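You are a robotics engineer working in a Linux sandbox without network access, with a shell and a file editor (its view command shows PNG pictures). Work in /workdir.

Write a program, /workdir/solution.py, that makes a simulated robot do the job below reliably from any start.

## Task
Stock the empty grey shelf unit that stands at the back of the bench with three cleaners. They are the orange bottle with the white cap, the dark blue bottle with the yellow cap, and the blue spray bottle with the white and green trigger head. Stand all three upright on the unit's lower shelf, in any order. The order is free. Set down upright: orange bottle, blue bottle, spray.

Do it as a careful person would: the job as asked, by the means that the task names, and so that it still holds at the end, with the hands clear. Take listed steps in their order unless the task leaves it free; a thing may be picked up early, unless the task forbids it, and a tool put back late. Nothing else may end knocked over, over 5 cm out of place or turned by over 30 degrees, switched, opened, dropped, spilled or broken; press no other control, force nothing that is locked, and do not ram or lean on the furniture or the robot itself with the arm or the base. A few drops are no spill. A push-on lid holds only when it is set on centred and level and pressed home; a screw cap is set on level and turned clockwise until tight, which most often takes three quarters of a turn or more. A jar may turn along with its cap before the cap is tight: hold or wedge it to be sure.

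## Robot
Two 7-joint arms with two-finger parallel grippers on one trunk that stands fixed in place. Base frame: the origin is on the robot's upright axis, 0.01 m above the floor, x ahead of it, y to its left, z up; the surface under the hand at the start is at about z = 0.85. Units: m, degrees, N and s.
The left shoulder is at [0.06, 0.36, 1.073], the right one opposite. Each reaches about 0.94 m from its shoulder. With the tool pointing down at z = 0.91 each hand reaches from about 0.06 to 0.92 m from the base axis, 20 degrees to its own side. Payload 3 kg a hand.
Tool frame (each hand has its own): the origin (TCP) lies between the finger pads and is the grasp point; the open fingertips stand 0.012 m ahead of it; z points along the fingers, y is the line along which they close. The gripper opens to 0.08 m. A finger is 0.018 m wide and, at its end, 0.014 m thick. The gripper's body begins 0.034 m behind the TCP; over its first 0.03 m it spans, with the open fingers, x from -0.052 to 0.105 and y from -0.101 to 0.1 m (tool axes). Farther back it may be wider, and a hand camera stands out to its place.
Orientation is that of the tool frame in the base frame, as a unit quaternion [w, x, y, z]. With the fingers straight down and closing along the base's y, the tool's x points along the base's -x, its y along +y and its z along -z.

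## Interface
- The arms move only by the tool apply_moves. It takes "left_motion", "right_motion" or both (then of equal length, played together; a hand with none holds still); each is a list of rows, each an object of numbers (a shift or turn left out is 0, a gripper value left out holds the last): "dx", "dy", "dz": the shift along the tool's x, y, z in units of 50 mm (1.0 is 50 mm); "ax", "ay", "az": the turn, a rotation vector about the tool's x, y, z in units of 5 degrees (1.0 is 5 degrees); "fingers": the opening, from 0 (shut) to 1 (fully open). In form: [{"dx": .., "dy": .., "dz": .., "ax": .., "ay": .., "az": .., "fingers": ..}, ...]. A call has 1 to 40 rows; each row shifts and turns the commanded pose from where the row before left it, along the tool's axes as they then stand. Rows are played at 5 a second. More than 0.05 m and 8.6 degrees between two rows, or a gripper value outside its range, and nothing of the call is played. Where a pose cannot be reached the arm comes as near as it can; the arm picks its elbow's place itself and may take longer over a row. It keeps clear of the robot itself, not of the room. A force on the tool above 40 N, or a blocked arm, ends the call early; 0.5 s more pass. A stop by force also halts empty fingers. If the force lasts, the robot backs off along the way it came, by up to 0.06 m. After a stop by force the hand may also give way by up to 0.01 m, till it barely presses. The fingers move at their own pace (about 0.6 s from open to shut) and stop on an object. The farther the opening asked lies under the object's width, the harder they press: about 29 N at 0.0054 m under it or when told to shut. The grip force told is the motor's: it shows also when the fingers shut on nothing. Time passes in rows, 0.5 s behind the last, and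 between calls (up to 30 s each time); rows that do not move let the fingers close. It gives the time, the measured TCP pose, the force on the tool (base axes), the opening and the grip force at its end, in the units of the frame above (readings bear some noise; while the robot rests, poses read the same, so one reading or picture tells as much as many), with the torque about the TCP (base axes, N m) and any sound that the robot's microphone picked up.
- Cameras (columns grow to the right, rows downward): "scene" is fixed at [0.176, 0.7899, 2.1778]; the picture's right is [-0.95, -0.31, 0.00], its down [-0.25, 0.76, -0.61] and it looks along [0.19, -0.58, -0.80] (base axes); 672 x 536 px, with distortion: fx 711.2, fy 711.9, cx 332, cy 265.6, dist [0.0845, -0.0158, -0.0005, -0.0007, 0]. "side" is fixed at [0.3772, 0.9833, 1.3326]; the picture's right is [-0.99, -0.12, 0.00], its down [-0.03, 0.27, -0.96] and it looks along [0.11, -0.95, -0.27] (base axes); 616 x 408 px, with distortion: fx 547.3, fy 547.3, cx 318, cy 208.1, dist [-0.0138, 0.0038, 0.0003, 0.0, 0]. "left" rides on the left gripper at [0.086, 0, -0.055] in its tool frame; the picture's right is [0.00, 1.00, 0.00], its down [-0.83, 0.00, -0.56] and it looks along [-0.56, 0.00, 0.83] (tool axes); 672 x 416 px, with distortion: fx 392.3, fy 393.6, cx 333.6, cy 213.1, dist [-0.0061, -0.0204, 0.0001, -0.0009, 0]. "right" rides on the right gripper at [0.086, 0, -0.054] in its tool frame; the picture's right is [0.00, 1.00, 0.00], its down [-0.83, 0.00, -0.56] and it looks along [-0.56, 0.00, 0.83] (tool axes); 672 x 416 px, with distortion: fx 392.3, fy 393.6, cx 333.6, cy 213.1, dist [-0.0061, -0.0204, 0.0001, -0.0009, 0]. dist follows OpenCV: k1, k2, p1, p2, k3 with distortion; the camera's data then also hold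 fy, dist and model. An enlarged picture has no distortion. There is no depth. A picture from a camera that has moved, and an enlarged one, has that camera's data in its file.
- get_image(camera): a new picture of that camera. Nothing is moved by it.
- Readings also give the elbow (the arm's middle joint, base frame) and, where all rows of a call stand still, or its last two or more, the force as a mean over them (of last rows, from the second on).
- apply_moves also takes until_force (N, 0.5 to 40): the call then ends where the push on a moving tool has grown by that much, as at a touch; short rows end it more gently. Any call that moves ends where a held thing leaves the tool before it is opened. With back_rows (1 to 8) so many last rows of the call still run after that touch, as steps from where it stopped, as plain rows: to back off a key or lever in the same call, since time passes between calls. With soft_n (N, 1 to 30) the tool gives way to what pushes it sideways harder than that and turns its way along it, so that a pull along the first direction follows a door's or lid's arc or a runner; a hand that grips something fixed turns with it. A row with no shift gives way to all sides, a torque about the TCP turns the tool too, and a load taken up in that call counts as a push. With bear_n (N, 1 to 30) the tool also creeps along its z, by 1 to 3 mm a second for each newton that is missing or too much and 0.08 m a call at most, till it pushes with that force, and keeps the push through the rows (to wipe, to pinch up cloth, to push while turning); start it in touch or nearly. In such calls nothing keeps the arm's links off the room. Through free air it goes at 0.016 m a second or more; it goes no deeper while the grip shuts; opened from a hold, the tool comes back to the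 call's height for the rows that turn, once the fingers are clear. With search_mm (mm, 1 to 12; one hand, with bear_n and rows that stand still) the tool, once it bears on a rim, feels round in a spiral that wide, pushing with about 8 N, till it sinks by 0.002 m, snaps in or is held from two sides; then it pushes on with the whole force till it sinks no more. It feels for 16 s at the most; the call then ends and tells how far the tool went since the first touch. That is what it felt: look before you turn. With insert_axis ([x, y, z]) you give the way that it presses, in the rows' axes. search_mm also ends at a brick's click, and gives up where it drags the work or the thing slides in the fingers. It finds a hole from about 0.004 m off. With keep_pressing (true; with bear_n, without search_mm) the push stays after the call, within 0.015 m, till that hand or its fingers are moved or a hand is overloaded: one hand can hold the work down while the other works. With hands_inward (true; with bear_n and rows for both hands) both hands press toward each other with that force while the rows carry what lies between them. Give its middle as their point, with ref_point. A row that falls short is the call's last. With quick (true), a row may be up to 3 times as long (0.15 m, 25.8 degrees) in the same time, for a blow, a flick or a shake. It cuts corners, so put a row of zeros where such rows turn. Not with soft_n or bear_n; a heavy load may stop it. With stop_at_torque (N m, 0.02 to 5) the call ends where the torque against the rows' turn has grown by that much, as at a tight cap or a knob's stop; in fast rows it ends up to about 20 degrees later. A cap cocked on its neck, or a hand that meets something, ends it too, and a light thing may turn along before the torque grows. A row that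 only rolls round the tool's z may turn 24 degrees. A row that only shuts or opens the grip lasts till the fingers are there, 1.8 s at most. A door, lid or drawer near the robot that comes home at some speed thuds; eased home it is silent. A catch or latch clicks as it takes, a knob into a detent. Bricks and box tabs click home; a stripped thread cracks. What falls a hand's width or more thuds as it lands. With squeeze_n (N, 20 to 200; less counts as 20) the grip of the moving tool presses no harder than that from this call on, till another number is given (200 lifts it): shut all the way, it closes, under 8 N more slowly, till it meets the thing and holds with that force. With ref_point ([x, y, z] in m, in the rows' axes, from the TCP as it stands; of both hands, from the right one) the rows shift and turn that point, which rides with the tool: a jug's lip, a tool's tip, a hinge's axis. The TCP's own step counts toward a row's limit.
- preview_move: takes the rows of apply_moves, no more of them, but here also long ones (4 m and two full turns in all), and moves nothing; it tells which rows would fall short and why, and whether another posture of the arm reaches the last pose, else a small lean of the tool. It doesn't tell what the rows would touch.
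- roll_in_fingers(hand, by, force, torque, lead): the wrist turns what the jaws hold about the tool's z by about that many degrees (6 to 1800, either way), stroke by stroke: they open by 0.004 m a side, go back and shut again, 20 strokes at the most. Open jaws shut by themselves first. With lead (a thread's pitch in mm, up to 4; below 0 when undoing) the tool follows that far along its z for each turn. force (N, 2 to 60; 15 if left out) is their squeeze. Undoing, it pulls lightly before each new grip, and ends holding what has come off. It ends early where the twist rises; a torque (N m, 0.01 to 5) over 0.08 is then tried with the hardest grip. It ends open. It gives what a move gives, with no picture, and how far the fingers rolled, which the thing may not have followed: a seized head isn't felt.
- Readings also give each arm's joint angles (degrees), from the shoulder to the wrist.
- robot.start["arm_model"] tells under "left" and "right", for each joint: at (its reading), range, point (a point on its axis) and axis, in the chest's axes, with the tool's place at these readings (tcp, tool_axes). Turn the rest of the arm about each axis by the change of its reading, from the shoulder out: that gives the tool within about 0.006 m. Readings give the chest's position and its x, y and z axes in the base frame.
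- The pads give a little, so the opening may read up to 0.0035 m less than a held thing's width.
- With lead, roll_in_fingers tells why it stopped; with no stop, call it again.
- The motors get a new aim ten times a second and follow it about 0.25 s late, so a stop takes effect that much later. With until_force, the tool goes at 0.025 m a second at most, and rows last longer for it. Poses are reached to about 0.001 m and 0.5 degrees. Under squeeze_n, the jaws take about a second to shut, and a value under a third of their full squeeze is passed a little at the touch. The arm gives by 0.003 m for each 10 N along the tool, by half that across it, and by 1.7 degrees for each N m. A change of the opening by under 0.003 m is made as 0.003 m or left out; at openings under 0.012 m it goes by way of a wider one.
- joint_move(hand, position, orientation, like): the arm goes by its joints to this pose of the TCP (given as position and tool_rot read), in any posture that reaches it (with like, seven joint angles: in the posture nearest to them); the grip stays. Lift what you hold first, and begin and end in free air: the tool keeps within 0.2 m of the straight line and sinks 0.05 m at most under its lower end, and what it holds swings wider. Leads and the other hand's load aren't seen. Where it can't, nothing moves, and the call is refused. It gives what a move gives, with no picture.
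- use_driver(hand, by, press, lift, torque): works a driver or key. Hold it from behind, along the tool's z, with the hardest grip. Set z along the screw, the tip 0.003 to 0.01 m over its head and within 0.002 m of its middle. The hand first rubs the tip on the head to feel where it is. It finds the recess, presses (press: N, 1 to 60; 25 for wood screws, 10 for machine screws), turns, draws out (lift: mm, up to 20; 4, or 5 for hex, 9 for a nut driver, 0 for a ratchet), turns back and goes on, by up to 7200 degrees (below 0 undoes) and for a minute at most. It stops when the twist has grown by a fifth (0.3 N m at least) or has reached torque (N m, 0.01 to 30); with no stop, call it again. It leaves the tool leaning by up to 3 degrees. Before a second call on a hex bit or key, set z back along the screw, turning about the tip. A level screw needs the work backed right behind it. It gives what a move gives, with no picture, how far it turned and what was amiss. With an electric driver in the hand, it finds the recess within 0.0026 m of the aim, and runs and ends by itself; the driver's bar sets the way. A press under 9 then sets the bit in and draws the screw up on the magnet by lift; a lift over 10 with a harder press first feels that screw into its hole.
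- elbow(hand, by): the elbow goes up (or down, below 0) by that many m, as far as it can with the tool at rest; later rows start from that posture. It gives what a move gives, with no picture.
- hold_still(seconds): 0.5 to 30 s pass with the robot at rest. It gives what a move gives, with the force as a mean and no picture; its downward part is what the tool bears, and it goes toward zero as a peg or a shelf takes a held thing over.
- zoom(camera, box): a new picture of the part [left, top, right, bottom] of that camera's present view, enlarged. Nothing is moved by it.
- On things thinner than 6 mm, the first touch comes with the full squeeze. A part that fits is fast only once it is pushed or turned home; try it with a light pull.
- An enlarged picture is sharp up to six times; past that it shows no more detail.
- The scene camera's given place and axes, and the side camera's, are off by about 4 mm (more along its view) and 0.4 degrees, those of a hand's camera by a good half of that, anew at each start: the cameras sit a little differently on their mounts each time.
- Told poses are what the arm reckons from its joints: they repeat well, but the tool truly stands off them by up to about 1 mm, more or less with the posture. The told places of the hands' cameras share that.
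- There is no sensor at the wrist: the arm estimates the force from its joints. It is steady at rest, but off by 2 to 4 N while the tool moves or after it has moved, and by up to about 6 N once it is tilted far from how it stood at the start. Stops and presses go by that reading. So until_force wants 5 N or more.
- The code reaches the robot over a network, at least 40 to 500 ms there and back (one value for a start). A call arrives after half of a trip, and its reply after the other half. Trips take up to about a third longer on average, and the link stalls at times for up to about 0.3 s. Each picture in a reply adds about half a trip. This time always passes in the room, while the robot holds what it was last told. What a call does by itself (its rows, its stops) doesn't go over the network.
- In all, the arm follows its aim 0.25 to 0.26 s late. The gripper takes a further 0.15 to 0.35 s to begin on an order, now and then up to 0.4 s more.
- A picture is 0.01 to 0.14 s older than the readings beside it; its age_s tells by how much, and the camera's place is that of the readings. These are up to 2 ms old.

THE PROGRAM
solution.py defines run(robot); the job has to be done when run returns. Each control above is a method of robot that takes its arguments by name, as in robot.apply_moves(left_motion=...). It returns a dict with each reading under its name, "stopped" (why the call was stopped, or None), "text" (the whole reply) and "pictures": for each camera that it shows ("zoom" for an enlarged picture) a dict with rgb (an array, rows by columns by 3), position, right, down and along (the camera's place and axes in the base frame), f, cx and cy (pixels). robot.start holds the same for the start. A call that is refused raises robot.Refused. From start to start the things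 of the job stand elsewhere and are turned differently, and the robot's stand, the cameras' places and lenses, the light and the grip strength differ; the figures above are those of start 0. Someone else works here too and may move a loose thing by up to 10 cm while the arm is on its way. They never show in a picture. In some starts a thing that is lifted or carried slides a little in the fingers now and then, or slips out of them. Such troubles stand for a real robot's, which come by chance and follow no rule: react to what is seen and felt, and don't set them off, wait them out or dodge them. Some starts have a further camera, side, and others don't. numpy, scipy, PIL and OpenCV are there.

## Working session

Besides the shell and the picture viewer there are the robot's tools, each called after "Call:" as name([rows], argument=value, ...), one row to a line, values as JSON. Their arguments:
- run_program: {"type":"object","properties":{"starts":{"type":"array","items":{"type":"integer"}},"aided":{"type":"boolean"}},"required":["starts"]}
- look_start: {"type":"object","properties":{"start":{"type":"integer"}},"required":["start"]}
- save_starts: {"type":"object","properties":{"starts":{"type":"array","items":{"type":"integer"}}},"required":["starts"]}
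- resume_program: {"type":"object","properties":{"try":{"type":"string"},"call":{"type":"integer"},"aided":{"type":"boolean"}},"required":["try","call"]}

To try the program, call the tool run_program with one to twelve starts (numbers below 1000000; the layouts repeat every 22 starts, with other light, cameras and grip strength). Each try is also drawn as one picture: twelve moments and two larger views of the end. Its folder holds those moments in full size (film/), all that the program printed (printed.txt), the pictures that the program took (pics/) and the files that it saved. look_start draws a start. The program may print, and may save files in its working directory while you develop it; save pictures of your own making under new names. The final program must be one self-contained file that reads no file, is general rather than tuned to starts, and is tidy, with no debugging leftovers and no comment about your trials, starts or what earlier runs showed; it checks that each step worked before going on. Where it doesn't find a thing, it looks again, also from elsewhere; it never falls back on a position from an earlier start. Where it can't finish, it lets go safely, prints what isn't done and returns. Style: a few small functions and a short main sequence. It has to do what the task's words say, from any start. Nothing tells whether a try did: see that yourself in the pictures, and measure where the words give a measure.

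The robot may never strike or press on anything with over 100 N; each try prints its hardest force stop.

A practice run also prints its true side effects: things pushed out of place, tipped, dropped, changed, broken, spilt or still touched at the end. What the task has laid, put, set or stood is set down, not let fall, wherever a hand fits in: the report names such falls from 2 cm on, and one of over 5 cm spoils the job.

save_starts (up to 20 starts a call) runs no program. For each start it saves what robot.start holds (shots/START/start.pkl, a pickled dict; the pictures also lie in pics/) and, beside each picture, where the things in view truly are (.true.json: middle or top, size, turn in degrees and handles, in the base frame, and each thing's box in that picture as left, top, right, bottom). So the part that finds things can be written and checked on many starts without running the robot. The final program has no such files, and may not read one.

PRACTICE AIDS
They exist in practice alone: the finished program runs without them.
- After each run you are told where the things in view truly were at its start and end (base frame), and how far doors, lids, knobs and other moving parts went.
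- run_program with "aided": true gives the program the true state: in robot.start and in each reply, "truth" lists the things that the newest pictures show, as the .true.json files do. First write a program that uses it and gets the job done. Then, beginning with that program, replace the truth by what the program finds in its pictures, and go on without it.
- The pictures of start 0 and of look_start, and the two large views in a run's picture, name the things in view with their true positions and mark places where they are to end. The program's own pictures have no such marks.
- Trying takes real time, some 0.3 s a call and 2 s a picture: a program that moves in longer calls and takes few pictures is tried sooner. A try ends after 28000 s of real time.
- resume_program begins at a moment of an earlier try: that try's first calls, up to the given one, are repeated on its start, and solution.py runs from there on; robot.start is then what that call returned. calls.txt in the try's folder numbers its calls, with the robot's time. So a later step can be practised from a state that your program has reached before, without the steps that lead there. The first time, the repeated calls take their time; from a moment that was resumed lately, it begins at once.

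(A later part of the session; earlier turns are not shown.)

```bash
cd /workdir; ls; ls dev; cat dev/motion.py
```

```text
dev
pics
runs
shots
solution.py
start0
a.png
aided_main.py
b.png
collect_main.py
cover.py
cstat.py
data.py
eprof.py
lib.py
m1.py
m2.py
m3.py
mos.py
motion.py
motion_old.py
o1.txt
o2.txt
ov.py
p0.txt
p1.txt
rack.py
scenes0.png
scenes1.png
t4.py
tbot.py
tdiag.py
tdiag2.py
tplan.py
treach.py
truthw.py
tshelf.py
vision.py
xsec.py
import itertools
from collections import namedtuple

import cv2
import numpy as np
from scipy.spatial.transform import Rotation

# ---------------------------------------------------------------- shapes

HANDS = {"left": 1, "right": -1}
UP = np.array([0.0, 0.0, 1.0])

# The shelf unit in its own frame: origin on the lower board's middle, x inward, y to the left.
LOWER, HEADROOM, TOP, FRONT, BACK, SIDE = 0.07, 0.311, 0.43, -0.079, 0.08, 0.308
ROOM = [((-0.66, 0.3), (-2, 0.34), (-0.2, -LOWER)),           # bench
        ((FRONT, BACK), (-SIDE, SIDE), (-LOWER, 0)),          # lower board
        ((FRONT, BACK), (-SIDE, SIDE), (HEADROOM, TOP)),      # upper board
        ((FRONT, BACK), (SIDE - .01, SIDE), (-LOWER, TOP)),   # side panels
        ((FRONT, BACK), (-SIDE, .01 - SIDE), (-LOWER, TOP)),
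        ((BACK, 0.3), (-2, 2), (-1, 1)),                      # wall
        ((-0.34, 0.3), (0.6, 2), (-1, 1.2)),                  # racking
        ((-0.25, 0.1), (-0.7, -0.41), (-LOWER, 0.15))]        # labeller
PITCH = 0.125

# A grip on a standing bottle: height over its foot, stand-off from its axis, dip of the tool, headings against
# its wide side, and a penalty. Only grips on the flat faces fit under the upper board.
Grip = namedtuple("Grip", "height standoff dip headings penalty")
ALONG, ACROSS, ROUND = (0, 180), (70, 90, 110, 250, 270, 290), tuple(range(0, 360, 30))
Bottle = namedtuple("Bottle", "boxes faces tops necks")
BOTTLES = {
    "orange bottle": Bottle(
        boxes=[((0, 0, .099), (.044, .023, .099)), ((0, 0, .215), (.019, .019, .015))],
        faces=[Grip(.160, .019, 22, ALONG, 0), Grip(.168, .020, 35, ALONG, .1)],
        tops=[Grip(.210, 0, 90, ROUND, .1), Grip(.210, 0, 65, ROUND, .2), Grip(.212, 0, 40, ROUND, .4)],
        necks=[.212]),
    "blue bottle": Bottle(
        boxes=[((0, 0, .07), (.04, .023, .07)), ((0, 0, .178), (.022, .016, .038))],
        faces=[Grip(.112, .013, 22, ALONG, 0), Grip(.112, .020, 35, ALONG, .1)],
        tops=[Grip(.188, 0, 90, ROUND, .2), Grip(.187, 0, 65, ROUND, .2), Grip(.184, 0, 40, ROUND, .3)],
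        necks=[.184, .15]),
    "spray": Bottle(
        boxes=[((0, 0, .095), (.042, .024, .095)), ((-.008, 0, .224), (.051, .016, .034))],
        faces=[Grip(.108, .016, 22, ALONG, 0), Grip(.105, .023, 35, ALONG, .1)],
        tops=[Grip(.239, 0, 90, ALONG, .1), Grip(.243, 0, 65, ALONG, .2), Grip(.162, .004, 18, ACROSS, .5)],
        necks=[.16, .145]),
}

# The hand as balls (x, y, z, radius) in its tool frame: body, camera, box, wrist; and the open fingers.
PALM = np.array([(0, y, z, r) for y in (-.08, -.04, 0, .04, .08) for z, r in ((-.055, .023), (-.078, .028))]
                + [(.09, 0, -.066, .023), (.05, 0, -.085, .02), (-.036, 0, -.054, .021), (-.036, 0, -.076, .021)]
                + [(0, 0, z, .048) for z in (-.125, -.165, -.205, -.25)] + [(0, -.055, -.12, .035)])
HAND = np.vstack([PALM, [(0, s * y, z, r) for s in (-1, 1) for y, z, r in ((.047, 0, .006), (.053, -.02, .01))]])


# ---------------------------------------------------------------- geometry
# A tool pose is (x, y, z, heading, dip): the fingers always close along a level line.
# A place is (origin, axes); a bottle's origin is the middle of its foot.

def spin(degrees):
    c, s = np.cos(np.radians(degrees)), np.sin(np.radians(degrees))
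    return np.array([[c, -s, 0], [s, c, 0], [0, 0, 1]])


def wrap(degrees):
    return (degrees + 180) % 360 - 180


def bearing(vector):
    return np.degrees(np.arctan2(vector[1], vector[0]))


def grid(*ranges):
    return np.stack(np.meshgrid(*ranges), -1).reshape(-1, len(ranges))


def tool_axes(poses):
    h, d = np.radians(poses[..., 3]), np.radians(poses[..., 4])
    z = np.stack([np.cos(h) * np.cos(d), np.sin(h) * np.cos(d), -np.sin(d)], -1)
    y = np.stack([-np.sin(h), np.cos(h), 0 * h], -1)
    return np.stack([np.cross(y, z), y, z], -1)


def between(keys, step=0.03, turn=6.0):
    poses = [np.array(keys[0], float)]
    for a, b in zip(keys, keys[1:]):
        rows = max(np.linalg.norm(b[:3] - a[:3]) / step, np.linalg.norm(b[3:] - a[3:]) / turn)
        poses += list(np.linspace(a, b, int(np.ceil(rows)) + 1)[1:])
    return np.array(poses)


def shifted(pose, by):
    return pose + np.r_[by, 0, 0]


def mirrored(pose, hand):
    return np.multiply(pose, (1, HANDS[hand], 1, HANDS[hand], 1))


def upright(place):
    return place[1][2, 2] > 0.985


def local(point, shelf):
    return (point[:3] - shelf[0]) @ shelf[1]


def shelved(place, shelf):
    x, y, z = local(place[0], shelf)
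    return upright(place) and FRONT + 0.025 < x < BACK and abs(y) < SIDE and abs(z) < 0.015


def placed(balls, origins, axes):
    """The balls of a moving frame at all of its places."""
    middles = origins[:, None] + balls[:, :3] @ axes.transpose(0, 2, 1)
    return np.c_[middles.reshape(-1, 3), np.tile(balls[:, 3], len(origins))]


def gaps(balls, boxes):
    """For each box (middle, axes, half sizes), the least distance of the balls from it."""
    outside = np.array([np.abs((balls[:, :3] - middle) @ axes) - half for middle, axes, half in boxes])
    return (np.linalg.norm(np.maximum(outside, 0), axis=2) + np.minimum(outside.max(2), 0) - balls[:, 3]).min(1)


def boxes_at(place, boxes):
    return [(place[0] + place[1] @ middle, place[1], np.array(half)) for middle, half in boxes]


def bottle_balls(name):
    return np.array([(m[0] + x, 0, m[2] + z, h[1]) for m, h in BOTTLES[name].boxes
                     for x in np.linspace(-1, 1, 3) * (h[0] - h[1]) for z in np.linspace(-1, 1, 4) * max(h[2] - h[1], 0)])


class Arm:
    """The kinematics of one arm, to tell beforehand whether it can follow a path."""

    def __init__(self, start, hand):
        model = start["arm_model"][hand]
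        self.zero, self.limits = np.radians(model["at"]), np.radians(model["range"])
        self.points = np.array(model["point"]) + start["chest position"]
        self.axes = np.array(model["axis"]) / np.linalg.norm(model["axis"], axis=1, keepdims=True)
        self.tcp, self.tool = np.add(model["tcp"], start["chest position"]), np.array(model["tool_axes"]).T
        self.rest = self.follow(self.zero, between([np.r_[self.tcp, 0, 90], mirrored(PARK, hand)]))[-1]

    def forward(self, angles):
        turns = Rotation.from_rotvec(self.axes * (angles - self.zero)[:, None]).as_matrix()
        R, t, points, axes = np.eye(3), np.zeros(3), [], []
        for point, axis, turn in zip(self.points, self.axes, turns):
            points.append(R @ point + t)
            axes.append(R @ axis)
            R = R @ turn
            t = points[-1] - R @ point
        return R @ self.tcp + t, R @ self.tool, np.array(points), np.array(axes)

    def follow(self, angles, poses):
        """Joint angles along the poses, or None where a joint nears its limit or the reach ends."""
        track = []
        for pose, aim in zip(poses, tool_axes(poses)):
            for _ in range(8):
                p, R, points, axes = self.forward(angles)
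                error = np.r_[pose[:3] - p, 0.3 * cv2.Rodrigues(aim @ R.T)[0].ravel()]
                if np.linalg.norm(error) < 0.002:
                    break
                J = np.c_[np.cross(axes, p - points), 0.3 * axes].T
                angles = angles + J.T @ np.linalg.solve(J @ J.T + 1e-4 * np.eye(6), error)
            else:
                return None
            room = np.degrees(np.minimum(angles - self.limits[:, 0], self.limits[:, 1] - angles))
            if room.min() < 6 or np.degrees(angles[3]) < 38:
                return None
            track.append(angles)
        return np.array(track)

    def balls(self, angles):
        _, _, points, axes = self.forward(angles)
        wrist = [(*(points[5] + s * axes[5]), 0.058) for s in (-0.06, 0, 0.06)]
        return np.array(wrist + [(*p, 0.08) for p in np.linspace(points[5], points[3], 6)[1:]])


# ---------------------------------------------------------------- planning

PARK = (0.30, 0.33, 1.45, -20, 100)
LOW, HIGH = 0.03, 0.29
World = namedtuple("World", "shelf places clutter")
# carry: the tool's key poses from the grip to the set-down, the last one straight under the one before.
Move = namedtuple("Move", "name hand carry cost")


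def way_out(pose, hand, shelf):
    """Key poses from a grip back to the parking pose: off the bottle, clear of the shelf unit, up."""
    way = tool_axes(pose)[:, 2]
    if way[2] > -0.62:
        way = way * (1, 1, 0) / np.hypot(*way[:2])
    back = shifted(pose, -0.07 * way)
    out = shifted(back, -shelf[1][:, 0] * max(local(back, shelf)[0] + 0.23, 0))
    return [back, out, np.r_[out[:2], shelf[0][2] + 0.32, out[3:]], mirrored(PARK, hand)]


def grip_pose(foot, heading, grip):
    return np.r_[foot + spin(heading) @ (-grip.standoff, 0, grip.height), heading, grip.dip]


def natural(heading, hand):
    """The heading within the turn that this hand's wrist is likeliest to reach."""
    return wrap(heading + 30 * HANDS[hand]) - 30 * HANDS[hand]


def in_range(pose, hand):
    return -135 < pose[3] * HANDS[hand] < 75


def holds(name, world, arms, grips):
    """The ways (hand, grip, pose, penalty) in which these arms can get at a standing bottle and lift it."""
    foot, axes = world.places[name]
    found = []
    for hand, grip in itertools.product(arms, grips):
        for turn in grip.headings:
            take = grip_pose(foot, natural(bearing(axes[:, 0]) + turn, hand), grip)
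            if in_range(take, hand) and works(Move(name, hand, [take, shifted(take, LOW * UP), take], 0), world, arms):
                found.append((hand, grip, take, grip.penalty + 0.3 * abs(np.sin(np.radians(turn)))))
    return found


def routes(start, end):
    """Ways across the bench from one pose to another: low and straight, low with a bend, or over everything."""
    a, b = shifted(start, LOW * UP), shifted(end, LOW * UP)
    yield [a, b], 0
    for side in (-0.1, 0.1):
        yield [a, shifted((a + b) / 2, spin(bearing(b - a)) @ (0, side, 0)), b], 0.25
    yield [shifted(start, HIGH * UP), shifted(end, HIGH * UP)], 3


def shelvings(name, ways, world):
    """Moves that take a standing bottle by its flat faces and set it on the lower board."""
    origin, axes = world.shelf
    for (hand, grip, take, penalty), slot, slant in itertools.product(ways, open_slots(world), (4, 14, 24, 34, 44)):
        if grip in BOTTLES[name].faces:
            put = grip_pose(origin + axes @ (-0.01, slot, 0), bearing(axes[:, 0]) - slant * HANDS[hand], grip)
            over = shifted(put, 0.024 * UP)
            before = shifted(over, -0.145 * axes[:, 0])
            cost = penalty + np.linalg.norm(before[:2] - take[:2]) + (abs(put[3] - take[3]) + slant) / 400
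            for route, risk in routes(take, np.r_[before[:2], take[2:]]):
                yield Move(name, hand, [take, *route, before, over, put], cost + risk)


def shifts(name, ways, world, goal):
    """Moves that set a standing bottle down elsewhere on the bench."""
    for (hand, grip, take, penalty), flip in itertools.product(ways, (0, 180)):
        turn = wrap(bearing(goal[1][:, 0]) - bearing(world.places[name][1][:, 0]) + flip)
        put = grip_pose(goal[0], take[3] + turn, grip)
        if in_range(put, hand):
            for route, risk in routes(take, put):
                yield Move(name, hand, [take, *route, put], penalty + risk + abs(turn) / 600)


def raisings(name, place, shelf):
    """Moves that take a fallen bottle by its neck and tip it up about its foot."""
    foot, axis = place[0], place[1][:, 2]
    rise = np.degrees(np.arcsin(axis[2]))
    floor = shelf[0][2] - (LOWER if local(foot, shelf)[0] < FRONT else 0)
    middle = (shelf[0] + shelf[1] @ (-0.35, 0, 0) - foot) * (1, 1, 0)
    for hand, neck, dip, sense, turn, pull in itertools.product(
            HANDS, BOTTLES[name].necks, range(50, 135, 10), (-1, 1), range(-120, 121, 30), (0, 0.5)):
        heading, carry = natural(bearing(axis) + 90 + 90 * sense, hand), []
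        for t in np.linspace(0, 1, 7):
            lean, late = np.radians((1 - t) * (90 - rise)), max(1.5 * t - 0.5, 0)
            up = spin(bearing(axis) + late * turn) @ (np.sin(lean), 0, np.cos(lean))
            height = floor + (foot[2] - floor) * np.sin(lean) / np.cos(np.radians(rise)) + 0.012 * late
            carry.append(np.r_[np.r_[foot[:2], height] + late * pull * middle + neck * up,
                               heading + late * turn, dip + sense * t * (90 - rise)])
        cost = abs(turn) / 200 + pull + abs(dip - 90) / 200 + BOTTLES[name].necks.index(neck) / 2
        yield Move(name, hand, carry + [shifted(carry[-1], -0.012 * UP)], cost)


def carried(place, poses):
    """The places of a bottle along poses, gripped at the first of them."""
    turns = tool_axes(poses) @ tool_axes(poses[0]).T
    return poses[:, :3] + turns @ (place[0] - poses[0, :3]), turns @ place[1]


def after(move, world):
    feet, axes = carried(world.places[move.name], np.array(move.carry))
    return world._replace(places={**world.places, move.name: (feet[-1], axes[-1])})


def works(move, world, arms, margin=0.012):
    """Whether the arm can make the move with the bottle, the hand and the forearm clear of everything."""
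    name, hand, carry, _ = move
    place, shape = world.places[name], BOTTLES[name].boxes
    things = boxes_at(world.shelf, [(np.mean(spans, 1), np.ptp(spans, axis=1) / 2) for spans in ROOM]) + world.clutter
    things += [box for other, at in world.places.items() if other != name for box in boxes_at(at, BOTTLES[other].boxes)]
    feet, axes = carried(place, between(carry[:-1]))
    load = placed(bottle_balls(name), feet, axes)
    at_rest = gaps(load[:len(load) // len(feet)], things[1:])
    if np.any(gaps(load, things[1:]) < np.minimum(margin, at_rest - 0.003)):
        return False
    come, leave = way_out(carry[0], hand, world.shelf)[::-1], way_out(carry[-1], hand, world.shelf)
    for keys, own in ((come, place), (leave, after(move, world).places[name])):
        poses = between(keys)
        if gaps(placed(HAND, poses[:, :3], tool_axes(poses)), boxes_at(own, shape)).min() < 0.005:
            return False
    if not upright(place) and gaps(placed(PALM, carry[0][None, :3], tool_axes(carry[0])[None]), boxes_at(place, shape)).min() < 0:
        return False
    poses = between(come + carry + leave)
    body = placed(HAND, poses[:, :3], tool_axes(poses))
    track = arms[hand].follow(arms[hand].rest, poses) if gaps(body, things).min() >= margin else None
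    if track is None:
        return False
    links, side = np.vstack([arms[hand].balls(angles) for angles in track]), (np.zeros(3), np.diag([1, HANDS[hand], 1]))
    other_arm = boxes_at(side, [((.02, -.36, 1), (.16, .13, .5)), ((.2, -.36, 1.65), (.22, .16, .24))])
    own_base = boxes_at(side, [((.04, .36, .9), (.13, .13, .3))])
    return (gaps(links, things).min() >= margin and gaps(np.vstack([body, links]), other_arm).min() > 0
            and gaps(np.vstack([body, load]), own_base).min() > 0)


def cheapest(moves, world, arms, limit):
    return next((m for m in sorted(moves, key=lambda m: m.cost) if m.cost < limit and works(m, world, arms)), None)


def open_slots(world):
    """The slot nearest the robot's midline comes first, then neighbours: the hand needs room on its outer side."""
    filled = [local(place[0], world.shelf)[1] for place in world.places.values() if shelved(place, world.shelf)]
    if not filled:
        return [PITCH * np.clip(np.round(-(world.shelf[0][1]) / PITCH), -1, 1)]
    return [y for f in filled for y in (f - PITCH, f + PITCH) if abs(y) < 0.18 and np.abs(np.subtract(filled, y)).min() > 0.11]


def all_holds(world, arms):
    return {name: holds(name, world, arms, BOTTLES[name].faces + BOTTLES[name].tops)
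            for name, place in world.places.items() if upright(place) and not shelved(place, world.shelf)}


def toward_shelf(world, arms, ways, limit):
    """A move that shelves a bottle, or else one that sets it down in front of the shelf, turned so that the next can."""
    origin, axes = world.shelf
    move = cheapest([m for name in ways for m in shelvings(name, ways[name], world)], world, arms, limit)
    goals = []
    for name, hand, x, y, slant in itertools.product(ways, HANDS, (-.2, -.27, -.35), (-.14, -.07, 0, .07, .14), (35, 55)):
        goal = origin + axes @ (x, y + np.mean(open_slots(world)), -LOWER), axes @ spin(-slant * HANDS[hand])
        goals.append((np.linalg.norm(goal[0] - world.places[name][0]) + np.hypot(x + .2, y), name, hand, goal))
    for _, name, hand, goal in sorted(goals, key=lambda g: g[0]):
        if not move and ways[name]:
            then = world._replace(places={**world.places, name: goal})
            if cheapest(shelvings(name, holds(name, then, {hand: arms[hand]}, BOTTLES[name].faces), then), then, arms, 1):
                move = cheapest(shifts(name, ways[name], world, goal), world, arms, limit)
    return move


def out_of_the_way(world, arms, ways, limit):
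    """A move that sets a bottle aside so that one of them can go toward the shelf."""
    rng = np.random.default_rng(0)
    for _, name in itertools.product(range(8), ways):
        spot = world.shelf[0] + world.shelf[1] @ (rng.uniform(-.56, -.2), rng.uniform(-.38, .26), -LOWER)
        move = cheapest(shifts(name, ways[name], world, (spot, spin(rng.uniform(0, 180)))), world, arms, limit)
        if move and toward_shelf(after(move, world), arms, all_holds(after(move, world), arms), limit):
            return move


def next_move(world, arms):
    fallen = [m for name, place in world.places.items() if not upright(place) for m in raisings(name, place, world.shelf)]
    move, ways = cheapest(fallen, world, arms, np.inf), all_holds(world, arms)
    for limit, plan in itertools.product((2, np.inf), (toward_shelf, out_of_the_way)):
        move = move or plan(world, arms, ways, limit)
    return move
```

```bash
cd /workdir; cat dev/vision.py; cat dev/aided_main.py
```

```text
from motion import *

# Hue from and to, least saturation and least chroma, after white balance.
COLOURS = {"orange": (-12, 22, .40, .20), "yellow": (27, 55, .50, .25), "green": (120, 172, .35, .10),
           "blue": (198, 235, .30, .18)}
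# Colours along each bottle's axis, by height.
PROBES = {"orange bottle": [("orange", z) for z in (.02, .06, .10, .14, .18)],
          "blue bottle": [("blue", z) for z in (.03, .08, .12, .15)] + [("yellow", .187)] * 2,
          "spray": [("blue", z) for z in (.07, .10, .125, .15)] + [("green", .205)] * 2}
# Convex parts: the shade they have more of than their surroundings, and rings (z, half width, half thickness, x).
PARTS = {
    "orange bottle": [("red", [(0, .040, .020, 0), (.006, .043, .0225, 0), (.17, .043, .0225, 0), (.187, .034, .021, 0), (.197, .019, .017, 0)]),
                      ("bright", [(.2, .018, .018, 0), (.23, .018, .018, 0)])],
    "blue bottle": [("blue", [(0, .037, .020, 0), (.006, .040, .0225, 0), (.11, .040, .0225, 0), (.14, .030, .019, 0), (.173, .012, .012, 0)]),
                    ("red", [(.175, .014, .014, 0), (.194, .014, .014, 0), (.213, .004, .004, .006)])],
    "spray": [("blue", [(.003, .039, .021, 0), (.08, .039, .021, 0), (.12, .032, .020, 0), (.158, .021, .018, 0)]),
              ("green", [(.196, .015, .015, 0), (.215, .015, .015, 0)]),
              ("green", [(.239, .007, .009, -.051), (.255, .007, .009, -.051)]),
              ("bright", [(.233, .044, .012, -.001), (.258, .040, .012, -.005)])],
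}


def white_of(picture):
    pixels = picture["rgb"][:320:4, ::4].reshape(-1, 3)
    return np.median(pixels[pixels.min(1) >= np.percentile(pixels.min(1), 75)], 0)


class View:
    def __init__(self, picture, white):
        K = np.array([[picture["f"], 0, picture["cx"]], [0, picture.get("fy", picture["f"]), picture["cy"]], [0, 0, 1]])
        self.position, self.f = np.array(picture["position"]), picture["f"]
        self.matrix = K @ np.array([picture[k] for k in ("right", "down", "along")])
        rgb = cv2.undistort(picture["rgb"], K, np.array(picture.get("dist", np.zeros(5)), float))
        self.rgb = rgb = cv2.GaussianBlur((rgb / white).astype(np.float32), (0, 0), 0.7)
        self.clear = np.zeros(rgb.shape[:2], np.uint8)
        self.clear[4:315, 4:-4] = self.clear[315:-4, 205:455] = 1
        hue, saturation, value = cv2.split(cv2.cvtColor(rgb, cv2.COLOR_RGB2HSV))
        self.blobs = {}
        for colour, (low, high, least, chroma) in COLOURS.items():
            mask = ((hue - low) % 360 < high - low) & (saturation > least) & (saturation * value > chroma)
            mask = cv2.dilate(cv2.erode(mask * self.clear, np.ones((3, 3))), np.ones((7, 7)))
            for contour in cv2.findContours(mask, cv2.RETR_EXTERNAL, cv2.CHAIN_APPROX_SIMPLE)[0]:
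                cv2.fillConvexPoly(mask, cv2.convexHull(contour), 1)
            self.blobs[colour] = cv2.GaussianBlur(mask.astype(np.float32), (0, 0), 5) * self.clear
        r, g, b = cv2.split(rgb)
        self.shades = {"bright": np.log((r + g + b) / 3 + 0.1), "red": 2 * (r - b), "blue": 2 * (b - r), "green": 2 * (2 * g - r - b),
                       "slate": np.clip(5 * (b - r) / (b + r + .05), 0, 0.7)}
        self.slopes = {}

    def project(self, points):
        p = (points - self.position) @ self.matrix.T
        return p[..., :2] / np.maximum(p[..., 2:], 0.02)

    def read(self, image, pixels):
        u, v = (np.clip(np.rint(pixels[..., k]), 0, image.shape[1 - k] - 1).astype(int) for k in (0, 1))
        return image[v, u]

    def steps(self, shade, blur, pixels, ways):
        """From 0 to 1: how clearly the shade steps up along these unit directions at these pixels."""
        if (shade, blur) not in self.slopes:
            down, right = np.gradient(cv2.GaussianBlur(self.shades[shade], (0, 0), blur))
            self.slopes[shade, blur] = (right + 1j * down) * self.clear * blur
        slope = self.read(self.slopes[shade, blur], pixels) * np.conj(ways)
        step = np.maximum(slope.real - np.abs(slope.imag), 0)
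        return step / (step + 0.1)


def leftward(a, b):
    """Unit directions, as complex numbers, to the left of the lines from pixels a to pixels b."""
    way = (b - a) @ np.array([-1j, 1])
    return way / (np.abs(way) + 1e-9)


def edge_support(views, outlines, poses, blur):
    """How well an upright thing's outlines, which have more of a shade on their left, fit at each (x, y, z, turn)."""
    axes = Rotation.from_euler("z", poses[:, 3:], degrees=True).as_matrix().transpose(0, 2, 1)
    support = []
    for view, (shade, corners) in itertools.product(views, outlines):
        for a, b in zip(corners, corners[1:]):
            pixels = view.project(poses[:, None, :3] + np.linspace(a, b, 12)[1:-1] @ axes)
            support.append(view.steps(shade, blur, pixels, leftward(pixels[:, :1], pixels[:, -1:])).mean(1))
    return np.mean(support, 0)


def fit_edges(views, outlines, poses, steps):
    best = poses[np.argmax(edge_support(views, outlines, poses, 4))]
    for shrink, blur in ((0.5, 3), (0.25, 2), (0.12, 1.5), (0.06, 1.5)):
        poses = best + np.unique(grid(*[np.arange(-3, 4)] * 4) * steps, axis=0) * shrink
        support = edge_support(views, outlines, poses, blur)
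        best = poses[np.argmax(support)]
    return (best[:3], spin(best[3])), support.max()


def find_shelf(views):
    outlines = [("slate", [(FRONT, y, z) for y, z in ((SIDE, .4), (SIDE, .19), (SIDE, -.021), (0, -.021), (-SIDE, -.021), (-SIDE, .19), (-SIDE, .4))]),
                ("bright", [(FRONT, y, HEADROOM) for y in (SIDE, 0, -SIDE)])]
    poses = grid(np.arange(0.78, 1.02, .015), np.arange(-0.25, 0.36, .015), np.arange(0.90, 0.97, .015), np.arange(-15, 16, 3))
    return fit_edges(views, outlines, poses, (.015, .015, .015, 3))


def find_carton(views, shelf):
    lid = [(.03 * x, .03 * y, .115) for x, y in ((1, 1), (-1, 1), (-1, -1), (1, -1), (1, 1))]
    spots = shelf[0] + grid(np.arange(-0.6, -0.1, .008), np.arange(-0.42, 0.3, .008), [-LOWER]) @ shelf[1].T
    poses = np.vstack([np.c_[spots, np.full(len(spots), turn)] for turn in range(0, 90, 15)])
    return fit_edges(views, [("bright", lid)], poses, (.01, .01, 0, 15))


SQUARE = [0.8]
CIRCLE = np.array([spin(a)[:2, 0] for a in range(0, 360, 15)])
def rings(sections):
    oval = np.sign(CIRCLE) * np.abs(CIRCLE) ** SQUARE[0]
    return np.vstack([np.c_[oval * (a, b) + (x, 0), np.full(len(oval), z)] for z, a, b, x in sections])


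def outline_matches(view, name, place, reach):
    """Points of the bottle's outlines in a view, the planes through the edges seen near them, and their clarity."""
    free = view.clear.copy()
    parts = [(shade, place[0] + rings(sections) @ place[1].T) for shade, sections in PARTS[name]]
    for shade, points in sorted(parts, key=lambda part: np.linalg.norm(part[1].mean(0) - view.position)):
        pixels = np.clip(view.project(points), -3000, 3000)
        hull = cv2.convexHull(pixels.astype(np.float32), clockwise=True, returnPoints=False)[:, 0]
        loop = np.r_[hull, hull[0]]
        scale = view.f / np.linalg.norm(points.mean(0) - view.position)
        length = np.r_[0, np.cumsum(np.linalg.norm(np.diff(pixels[loop], axis=0), axis=1))]
        at = np.arange(0, length[-1], 0.005 * scale)
        outline = np.stack([np.interp(at, length, c) for c in points[loop].T], -1)
        inward = leftward(pixels[loop[:-1]], pixels[loop[1:]])[np.searchsorted(length, at, "right") - 1]
        shown = view.read(free, view.project(outline)) > 0
        cv2.fillConvexPoly(free, np.rint(pixels[hull]).astype(np.int32), 0)
        outline, inward = outline[shown], inward[shown]
        normals, offsets = np.c_[inward.real, inward.imag], np.linspace(-1, 1, 25)
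        lines = view.project(outline)[:, None] + (reach * scale * offsets)[:, None] * normals[:, None]
        steps = view.steps(shade, 1.5, lines, inward[:, None]) * (1 - 0.4 * offsets ** 2)
        found = lines[np.arange(len(lines)), steps.argmax(1)]
        planes = np.c_[normals, -(normals * found).sum(1)] @ view.matrix
        planes /= np.linalg.norm(planes, axis=1, keepdims=True)
        yield np.c_[outline, planes, ((view.position - outline) * planes).sum(1), steps.max(1)]


def fit_bottle(views, name, place, standing, reaches=(.02, .015, .012, .008, .006, .004, .004)):
    """The place nearby at which the bottle's outlines fit the pictures best, and how well they do."""
    foot, axes = place
    free = np.eye(6)[[0, 1, 5]] if standing else np.eye(6)
    for reach in reaches:
        matches = np.vstack([m for view in views for m in outline_matches(view, name, (foot, axes), reach)])
        points, planes, offsets, clarity = matches[:, :3], matches[:, 3:6], matches[:, 6], matches[:, 7]
        middle = foot + 0.12 * axes[:, 2]
        J, step = np.c_[planes, np.cross(points - middle, planes) / 0.05] @ free.T, np.zeros(len(free))
        for _ in range(4):
            weights = clarity ** 2 / (1 + ((offsets - J @ step) / (0.4 * reach)) ** 2)
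            step = np.linalg.solve(J.T * weights @ J + 0.05 * np.eye(len(free)), J.T * weights @ offsets)
        turn = Rotation.from_rotvec((step @ free)[3:] / 0.05).as_matrix()
        foot, axes = middle + (step @ free)[:3] + turn @ (foot - middle), turn @ axes
    return (foot, axes), clarity.sum() / (len(clarity) + 40)


def likeness(views, name, feet, ups):
    """How much of the bottle's colours the pictures show along its axis, for each foot and direction."""
    shown = hits = 0
    for view, (colour, height) in itertools.product(views, PROBES[name]):
        pixels = view.project(feet + height * ups)
        shown, hits = shown + view.read(view.clear, pixels), hits + view.read(view.blobs[colour], pixels)
    return hits / (shown + 4.0)


def resting_places(shelf, standing):
    """Feet and axis directions of a bottle that stands, or that lies or leans, on the bench or the lower board."""
    step = 0.01 if standing else 0.02
    spots = np.vstack([grid(np.arange(-0.75, FRONT, step), np.arange(-0.65, 0.4, step), [-LOWER]),
                       grid(np.arange(FRONT, BACK, step), np.arange(-SIDE, SIDE, step), [0])])
    spots = shelf[0] + spots @ shelf[1].T
    ups = [UP] if standing else [spin(a) @ (np.cos(rise), 0, np.sin(rise)) for a in range(0, 360, 15) for rise in (0, 0.4)]
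    return np.tile(spots + UP * (0 if standing else 0.023), (len(ups), 1)), np.repeat(ups, len(spots), 0)


def find_bottle(views, name, shelf):
    fits = []
    for standing in (True, False):
        feet, ups = resting_places(shelf, standing)
        score = likeness(views, name, feet, ups)
        for _ in range(3):
            k = np.argmax(score)
            if score[k] < 0.2:
                break
            across = np.array([0, 1.0, 0]) if standing else np.cross(UP, ups[k]) / np.hypot(*ups[k, :2])
            axes = np.c_[across, np.cross(ups[k], across), ups[k]]
            for roll in range(0, 360, 45):
                place, share = fit_bottle(views, name, (feet[k], axes @ spin(roll)), standing)
                fits.append((share, likeness(views, name, place[0], place[1][:, 2]), standing, place))
            score[(np.linalg.norm(feet - feet[k], axis=1) < 0.06) & (ups @ ups[k] > 0.7)] = 0
    return sorted(fits, key=lambda f: -f[0] * (1.1 if f[2] else 1))

NAMES={'orange bottle':'bathroom cleaner bottle','blue bottle':'toilet gel bottle','spray':'glass cleaner spray'}
class Rig:
    def __init__(self, robot):
        self.robot, self.now = robot, robot.start
        self.here = {h: np.r_[robot.start[h + "_position"], 0, 90] for h in HANDS}
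        self.T={t['name']:t for t in robot.start['truth']}
    def rows(self, hand, poses, fingers=None):
        p = np.array(self.now[hand + "_position"])
        R = Rotation.from_quat(self.now[hand + "_tool_rot"], scalar_first=True).as_matrix()
        out = []
        for pose, A in zip(poses, tool_axes(poses)):
            v = np.r_[R.T @ (pose[:3] - p) / 0.05, Rotation.from_matrix(R.T @ A).as_rotvec(degrees=True) / 5]
            out.append(dict(zip(("dx", "dy", "dz", "ax", "ay", "az"), map(float, v))))
            p, R = pose[:3], A
        return out
    def note(self,r):
        for t in r['truth']:
            o=self.T.get(t['name'])
            if o and 'size' in t and 'centre' in t and 'cap' not in t['name'] and np.linalg.norm(np.subtract(o['centre'],t['centre']))>0.002 and t['name']!=getattr(self,'held',None): print('   MOVED',t['name'],o['centre'],o['yaw'],'->',t['centre'],t['yaw'],t['tilt'],'t',r.get('time'))
            self.T[t['name']]=t
    def go(self, hand, keys, step=0.04, turn=7, **kw):
        poses = between([self.here[hand], *keys], step, turn)[1:]
        for i in range(0, len(poses), 40):
            self.now = self.robot.apply_moves(**{hand + "_motion": self.rows(hand, poses[i:i + 40])}, **kw)
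            self.note(self.now)
            if self.now['stopped'] and 'as much as was asked' in self.now['stopped']: break
            if self.now['stopped']: print('   stopped:',self.now['stopped'], '|', [l for l in self.now['text'].split('\n') if 'sound' in l or 'hear' in l]); break
        self.here[hand] = np.r_[self.now[hand + "_position"], poses[-1][3:]]
        err=np.linalg.norm(self.here[hand][:3]-poses[-1][:3])
        if err>0.004 and not kw: print('   short by',round(err,4))
        return self.now['stopped']
    def home(self,hand,P):
        if np.abs(np.degrees(P.rest[hand])-self.now[hand+'_joint angles']).max()>3:
            self.now=self.robot.joint_move(hand=hand,position=park(hand)[:3].tolist(),orientation=Rotation.from_matrix(tool_axes(park(hand))).as_quat(scalar_first=True).tolist(),like=np.degrees(P.rest[hand]).tolist())
            print('   homed',np.round(np.degrees(P.rest[hand])-self.now[hand+'_joint angles']))
    def fingers(self, hand, v):
        self.now = self.robot.apply_moves(**{hand + "_motion": [dict(fingers=v)]}); self.note(self.now)
    def both(self,f):
        n=max(len(between([self.here[h],f(h)],0.04,7)) for h in HANDS)
        self.now=self.robot.apply_moves(**{h+'_motion':self.rows(h,np.linspace(self.here[h],f(h),n)[1:]) for h in HANDS})
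        for h in HANDS: self.here[h]=f(h)
    def look(self,cams):
        for c in cams:
            r=self.robot.get_image(camera=c); self.note(r)
    def world(self):
        T=self.T
        s=T['lower display shelf']; shelf=(np.array(s['top']),spin(s['yaw']+90))
        places={}
        for n,m in NAMES.items():
            t=T[m]; R=spin(t['yaw']); p=np.array([*t['centre'][:2],t['foot_top_z'][0]])
            if n=='spray': p=p+R[:,0]*0.0085
            places[n]=(p,R)
        b=T['boxed bulb']
        return shelf,places,[(np.array(b['centre']),spin(b['yaw']),np.array(b['size'])/2)]
    def tell(self,what,hand,name):
        t=self.T[NAMES[name]]; r=self.now
        rel=spin(self.here[hand][3]).T@(np.array(t['centre'])-r[hand+'_position'])
        print(f"   {what:8s} t={r['time']} rel={np.round(rel*1000)} yaw={wrap(t['yaw']-self.here[hand][3]):.0f} tilt={t['tilt']} gap={r[hand+'_finger_gap']} grip={r[hand+'_grip_force']} F={r[hand+'_ft_force']}")

LOG=open('log.txt','w')
import builtins
def print(*a): builtins.print(*a,file=LOG,flush=True)
def run(robot):
    rig=Rig(robot); P=Planner(robot.start)
    for v in [(0.45,0.25,1.40,-10,70),(0.38,0.2,1.47,-10,103)]:
        rig.both(lambda h: np.array(v,float)*[1,HANDS[h],1,HANDS[h],1]); rig.look(HANDS)
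    rig.both(park); rig.look(['left','right','scene'])
    todo=list(BOTTLES); filled=[]
    for _ in range(12):
        if not todo: break
        shelf,places,clutter=rig.world()
        if any(rig.T[m]['tilt']>10 for m in NAMES.values()): print('TOPPLED'); break
        m=P.next_move(shelf,places,todo,open_slots(shelf,filled),clutter)
        if not m: print('NO PLAN'); break
        hand,name,c=m['hand'],m['name'],m['carry']
        print(name,hand,m['slot'],c[0].round(2),c[-1].round(2))
        rig.home(hand,P); rig.go(hand,m['come'][1:]); rig.look([hand])
        if np.linalg.norm(rig.world()[1][name][0]-places[name][0])>0.005:
            rig.go(hand,m['come'][1::-1]); continue
        rig.go(hand,[c[0]],0.02); rig.look([hand]); rig.held=NAMES[name]; rig.tell('at',hand,name)
        rig.fingers(hand,0); rig.tell('shut',hand,name)
        lost=False
        for k in between(c[:-1],0.1,25)[1:]:
            lost=rig.go(hand,[k],0.02,5); rig.tell('carry',hand,name)
            if lost: break
        if not lost:
            rig.look([hand])
            rig.go(hand,[shifted(c[-1],up=-0.012)],0.005,until_force=6); rig.tell('down',hand,name)
        rig.fingers(hand,1); rig.tell('open',hand,name)
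        if lost:
            rig.look([hand,'scene'])
            rig.go(hand,[shifted(rig.here[hand],along=-0.07),shifted(rig.here[hand],-0.15),above(rig.here[hand],shelf),park(hand)])
        else:
            rig.go(hand,m['leave'][1:])
            if m['slot'] is not None: todo.remove(name); filled.append(m['slot'])
        rig.look(['scene']); rig.held=None
        print('   end',rig.T[NAMES[name]]['centre'],rig.T[NAMES[name]]['tilt'])
    v=(0.45,0.25,1.40,-10,70); rig.both(lambda h: np.array(v,float)*[1,HANDS[h],1,HANDS[h],1]); rig.look(HANDS)
    print('left over',todo)
```

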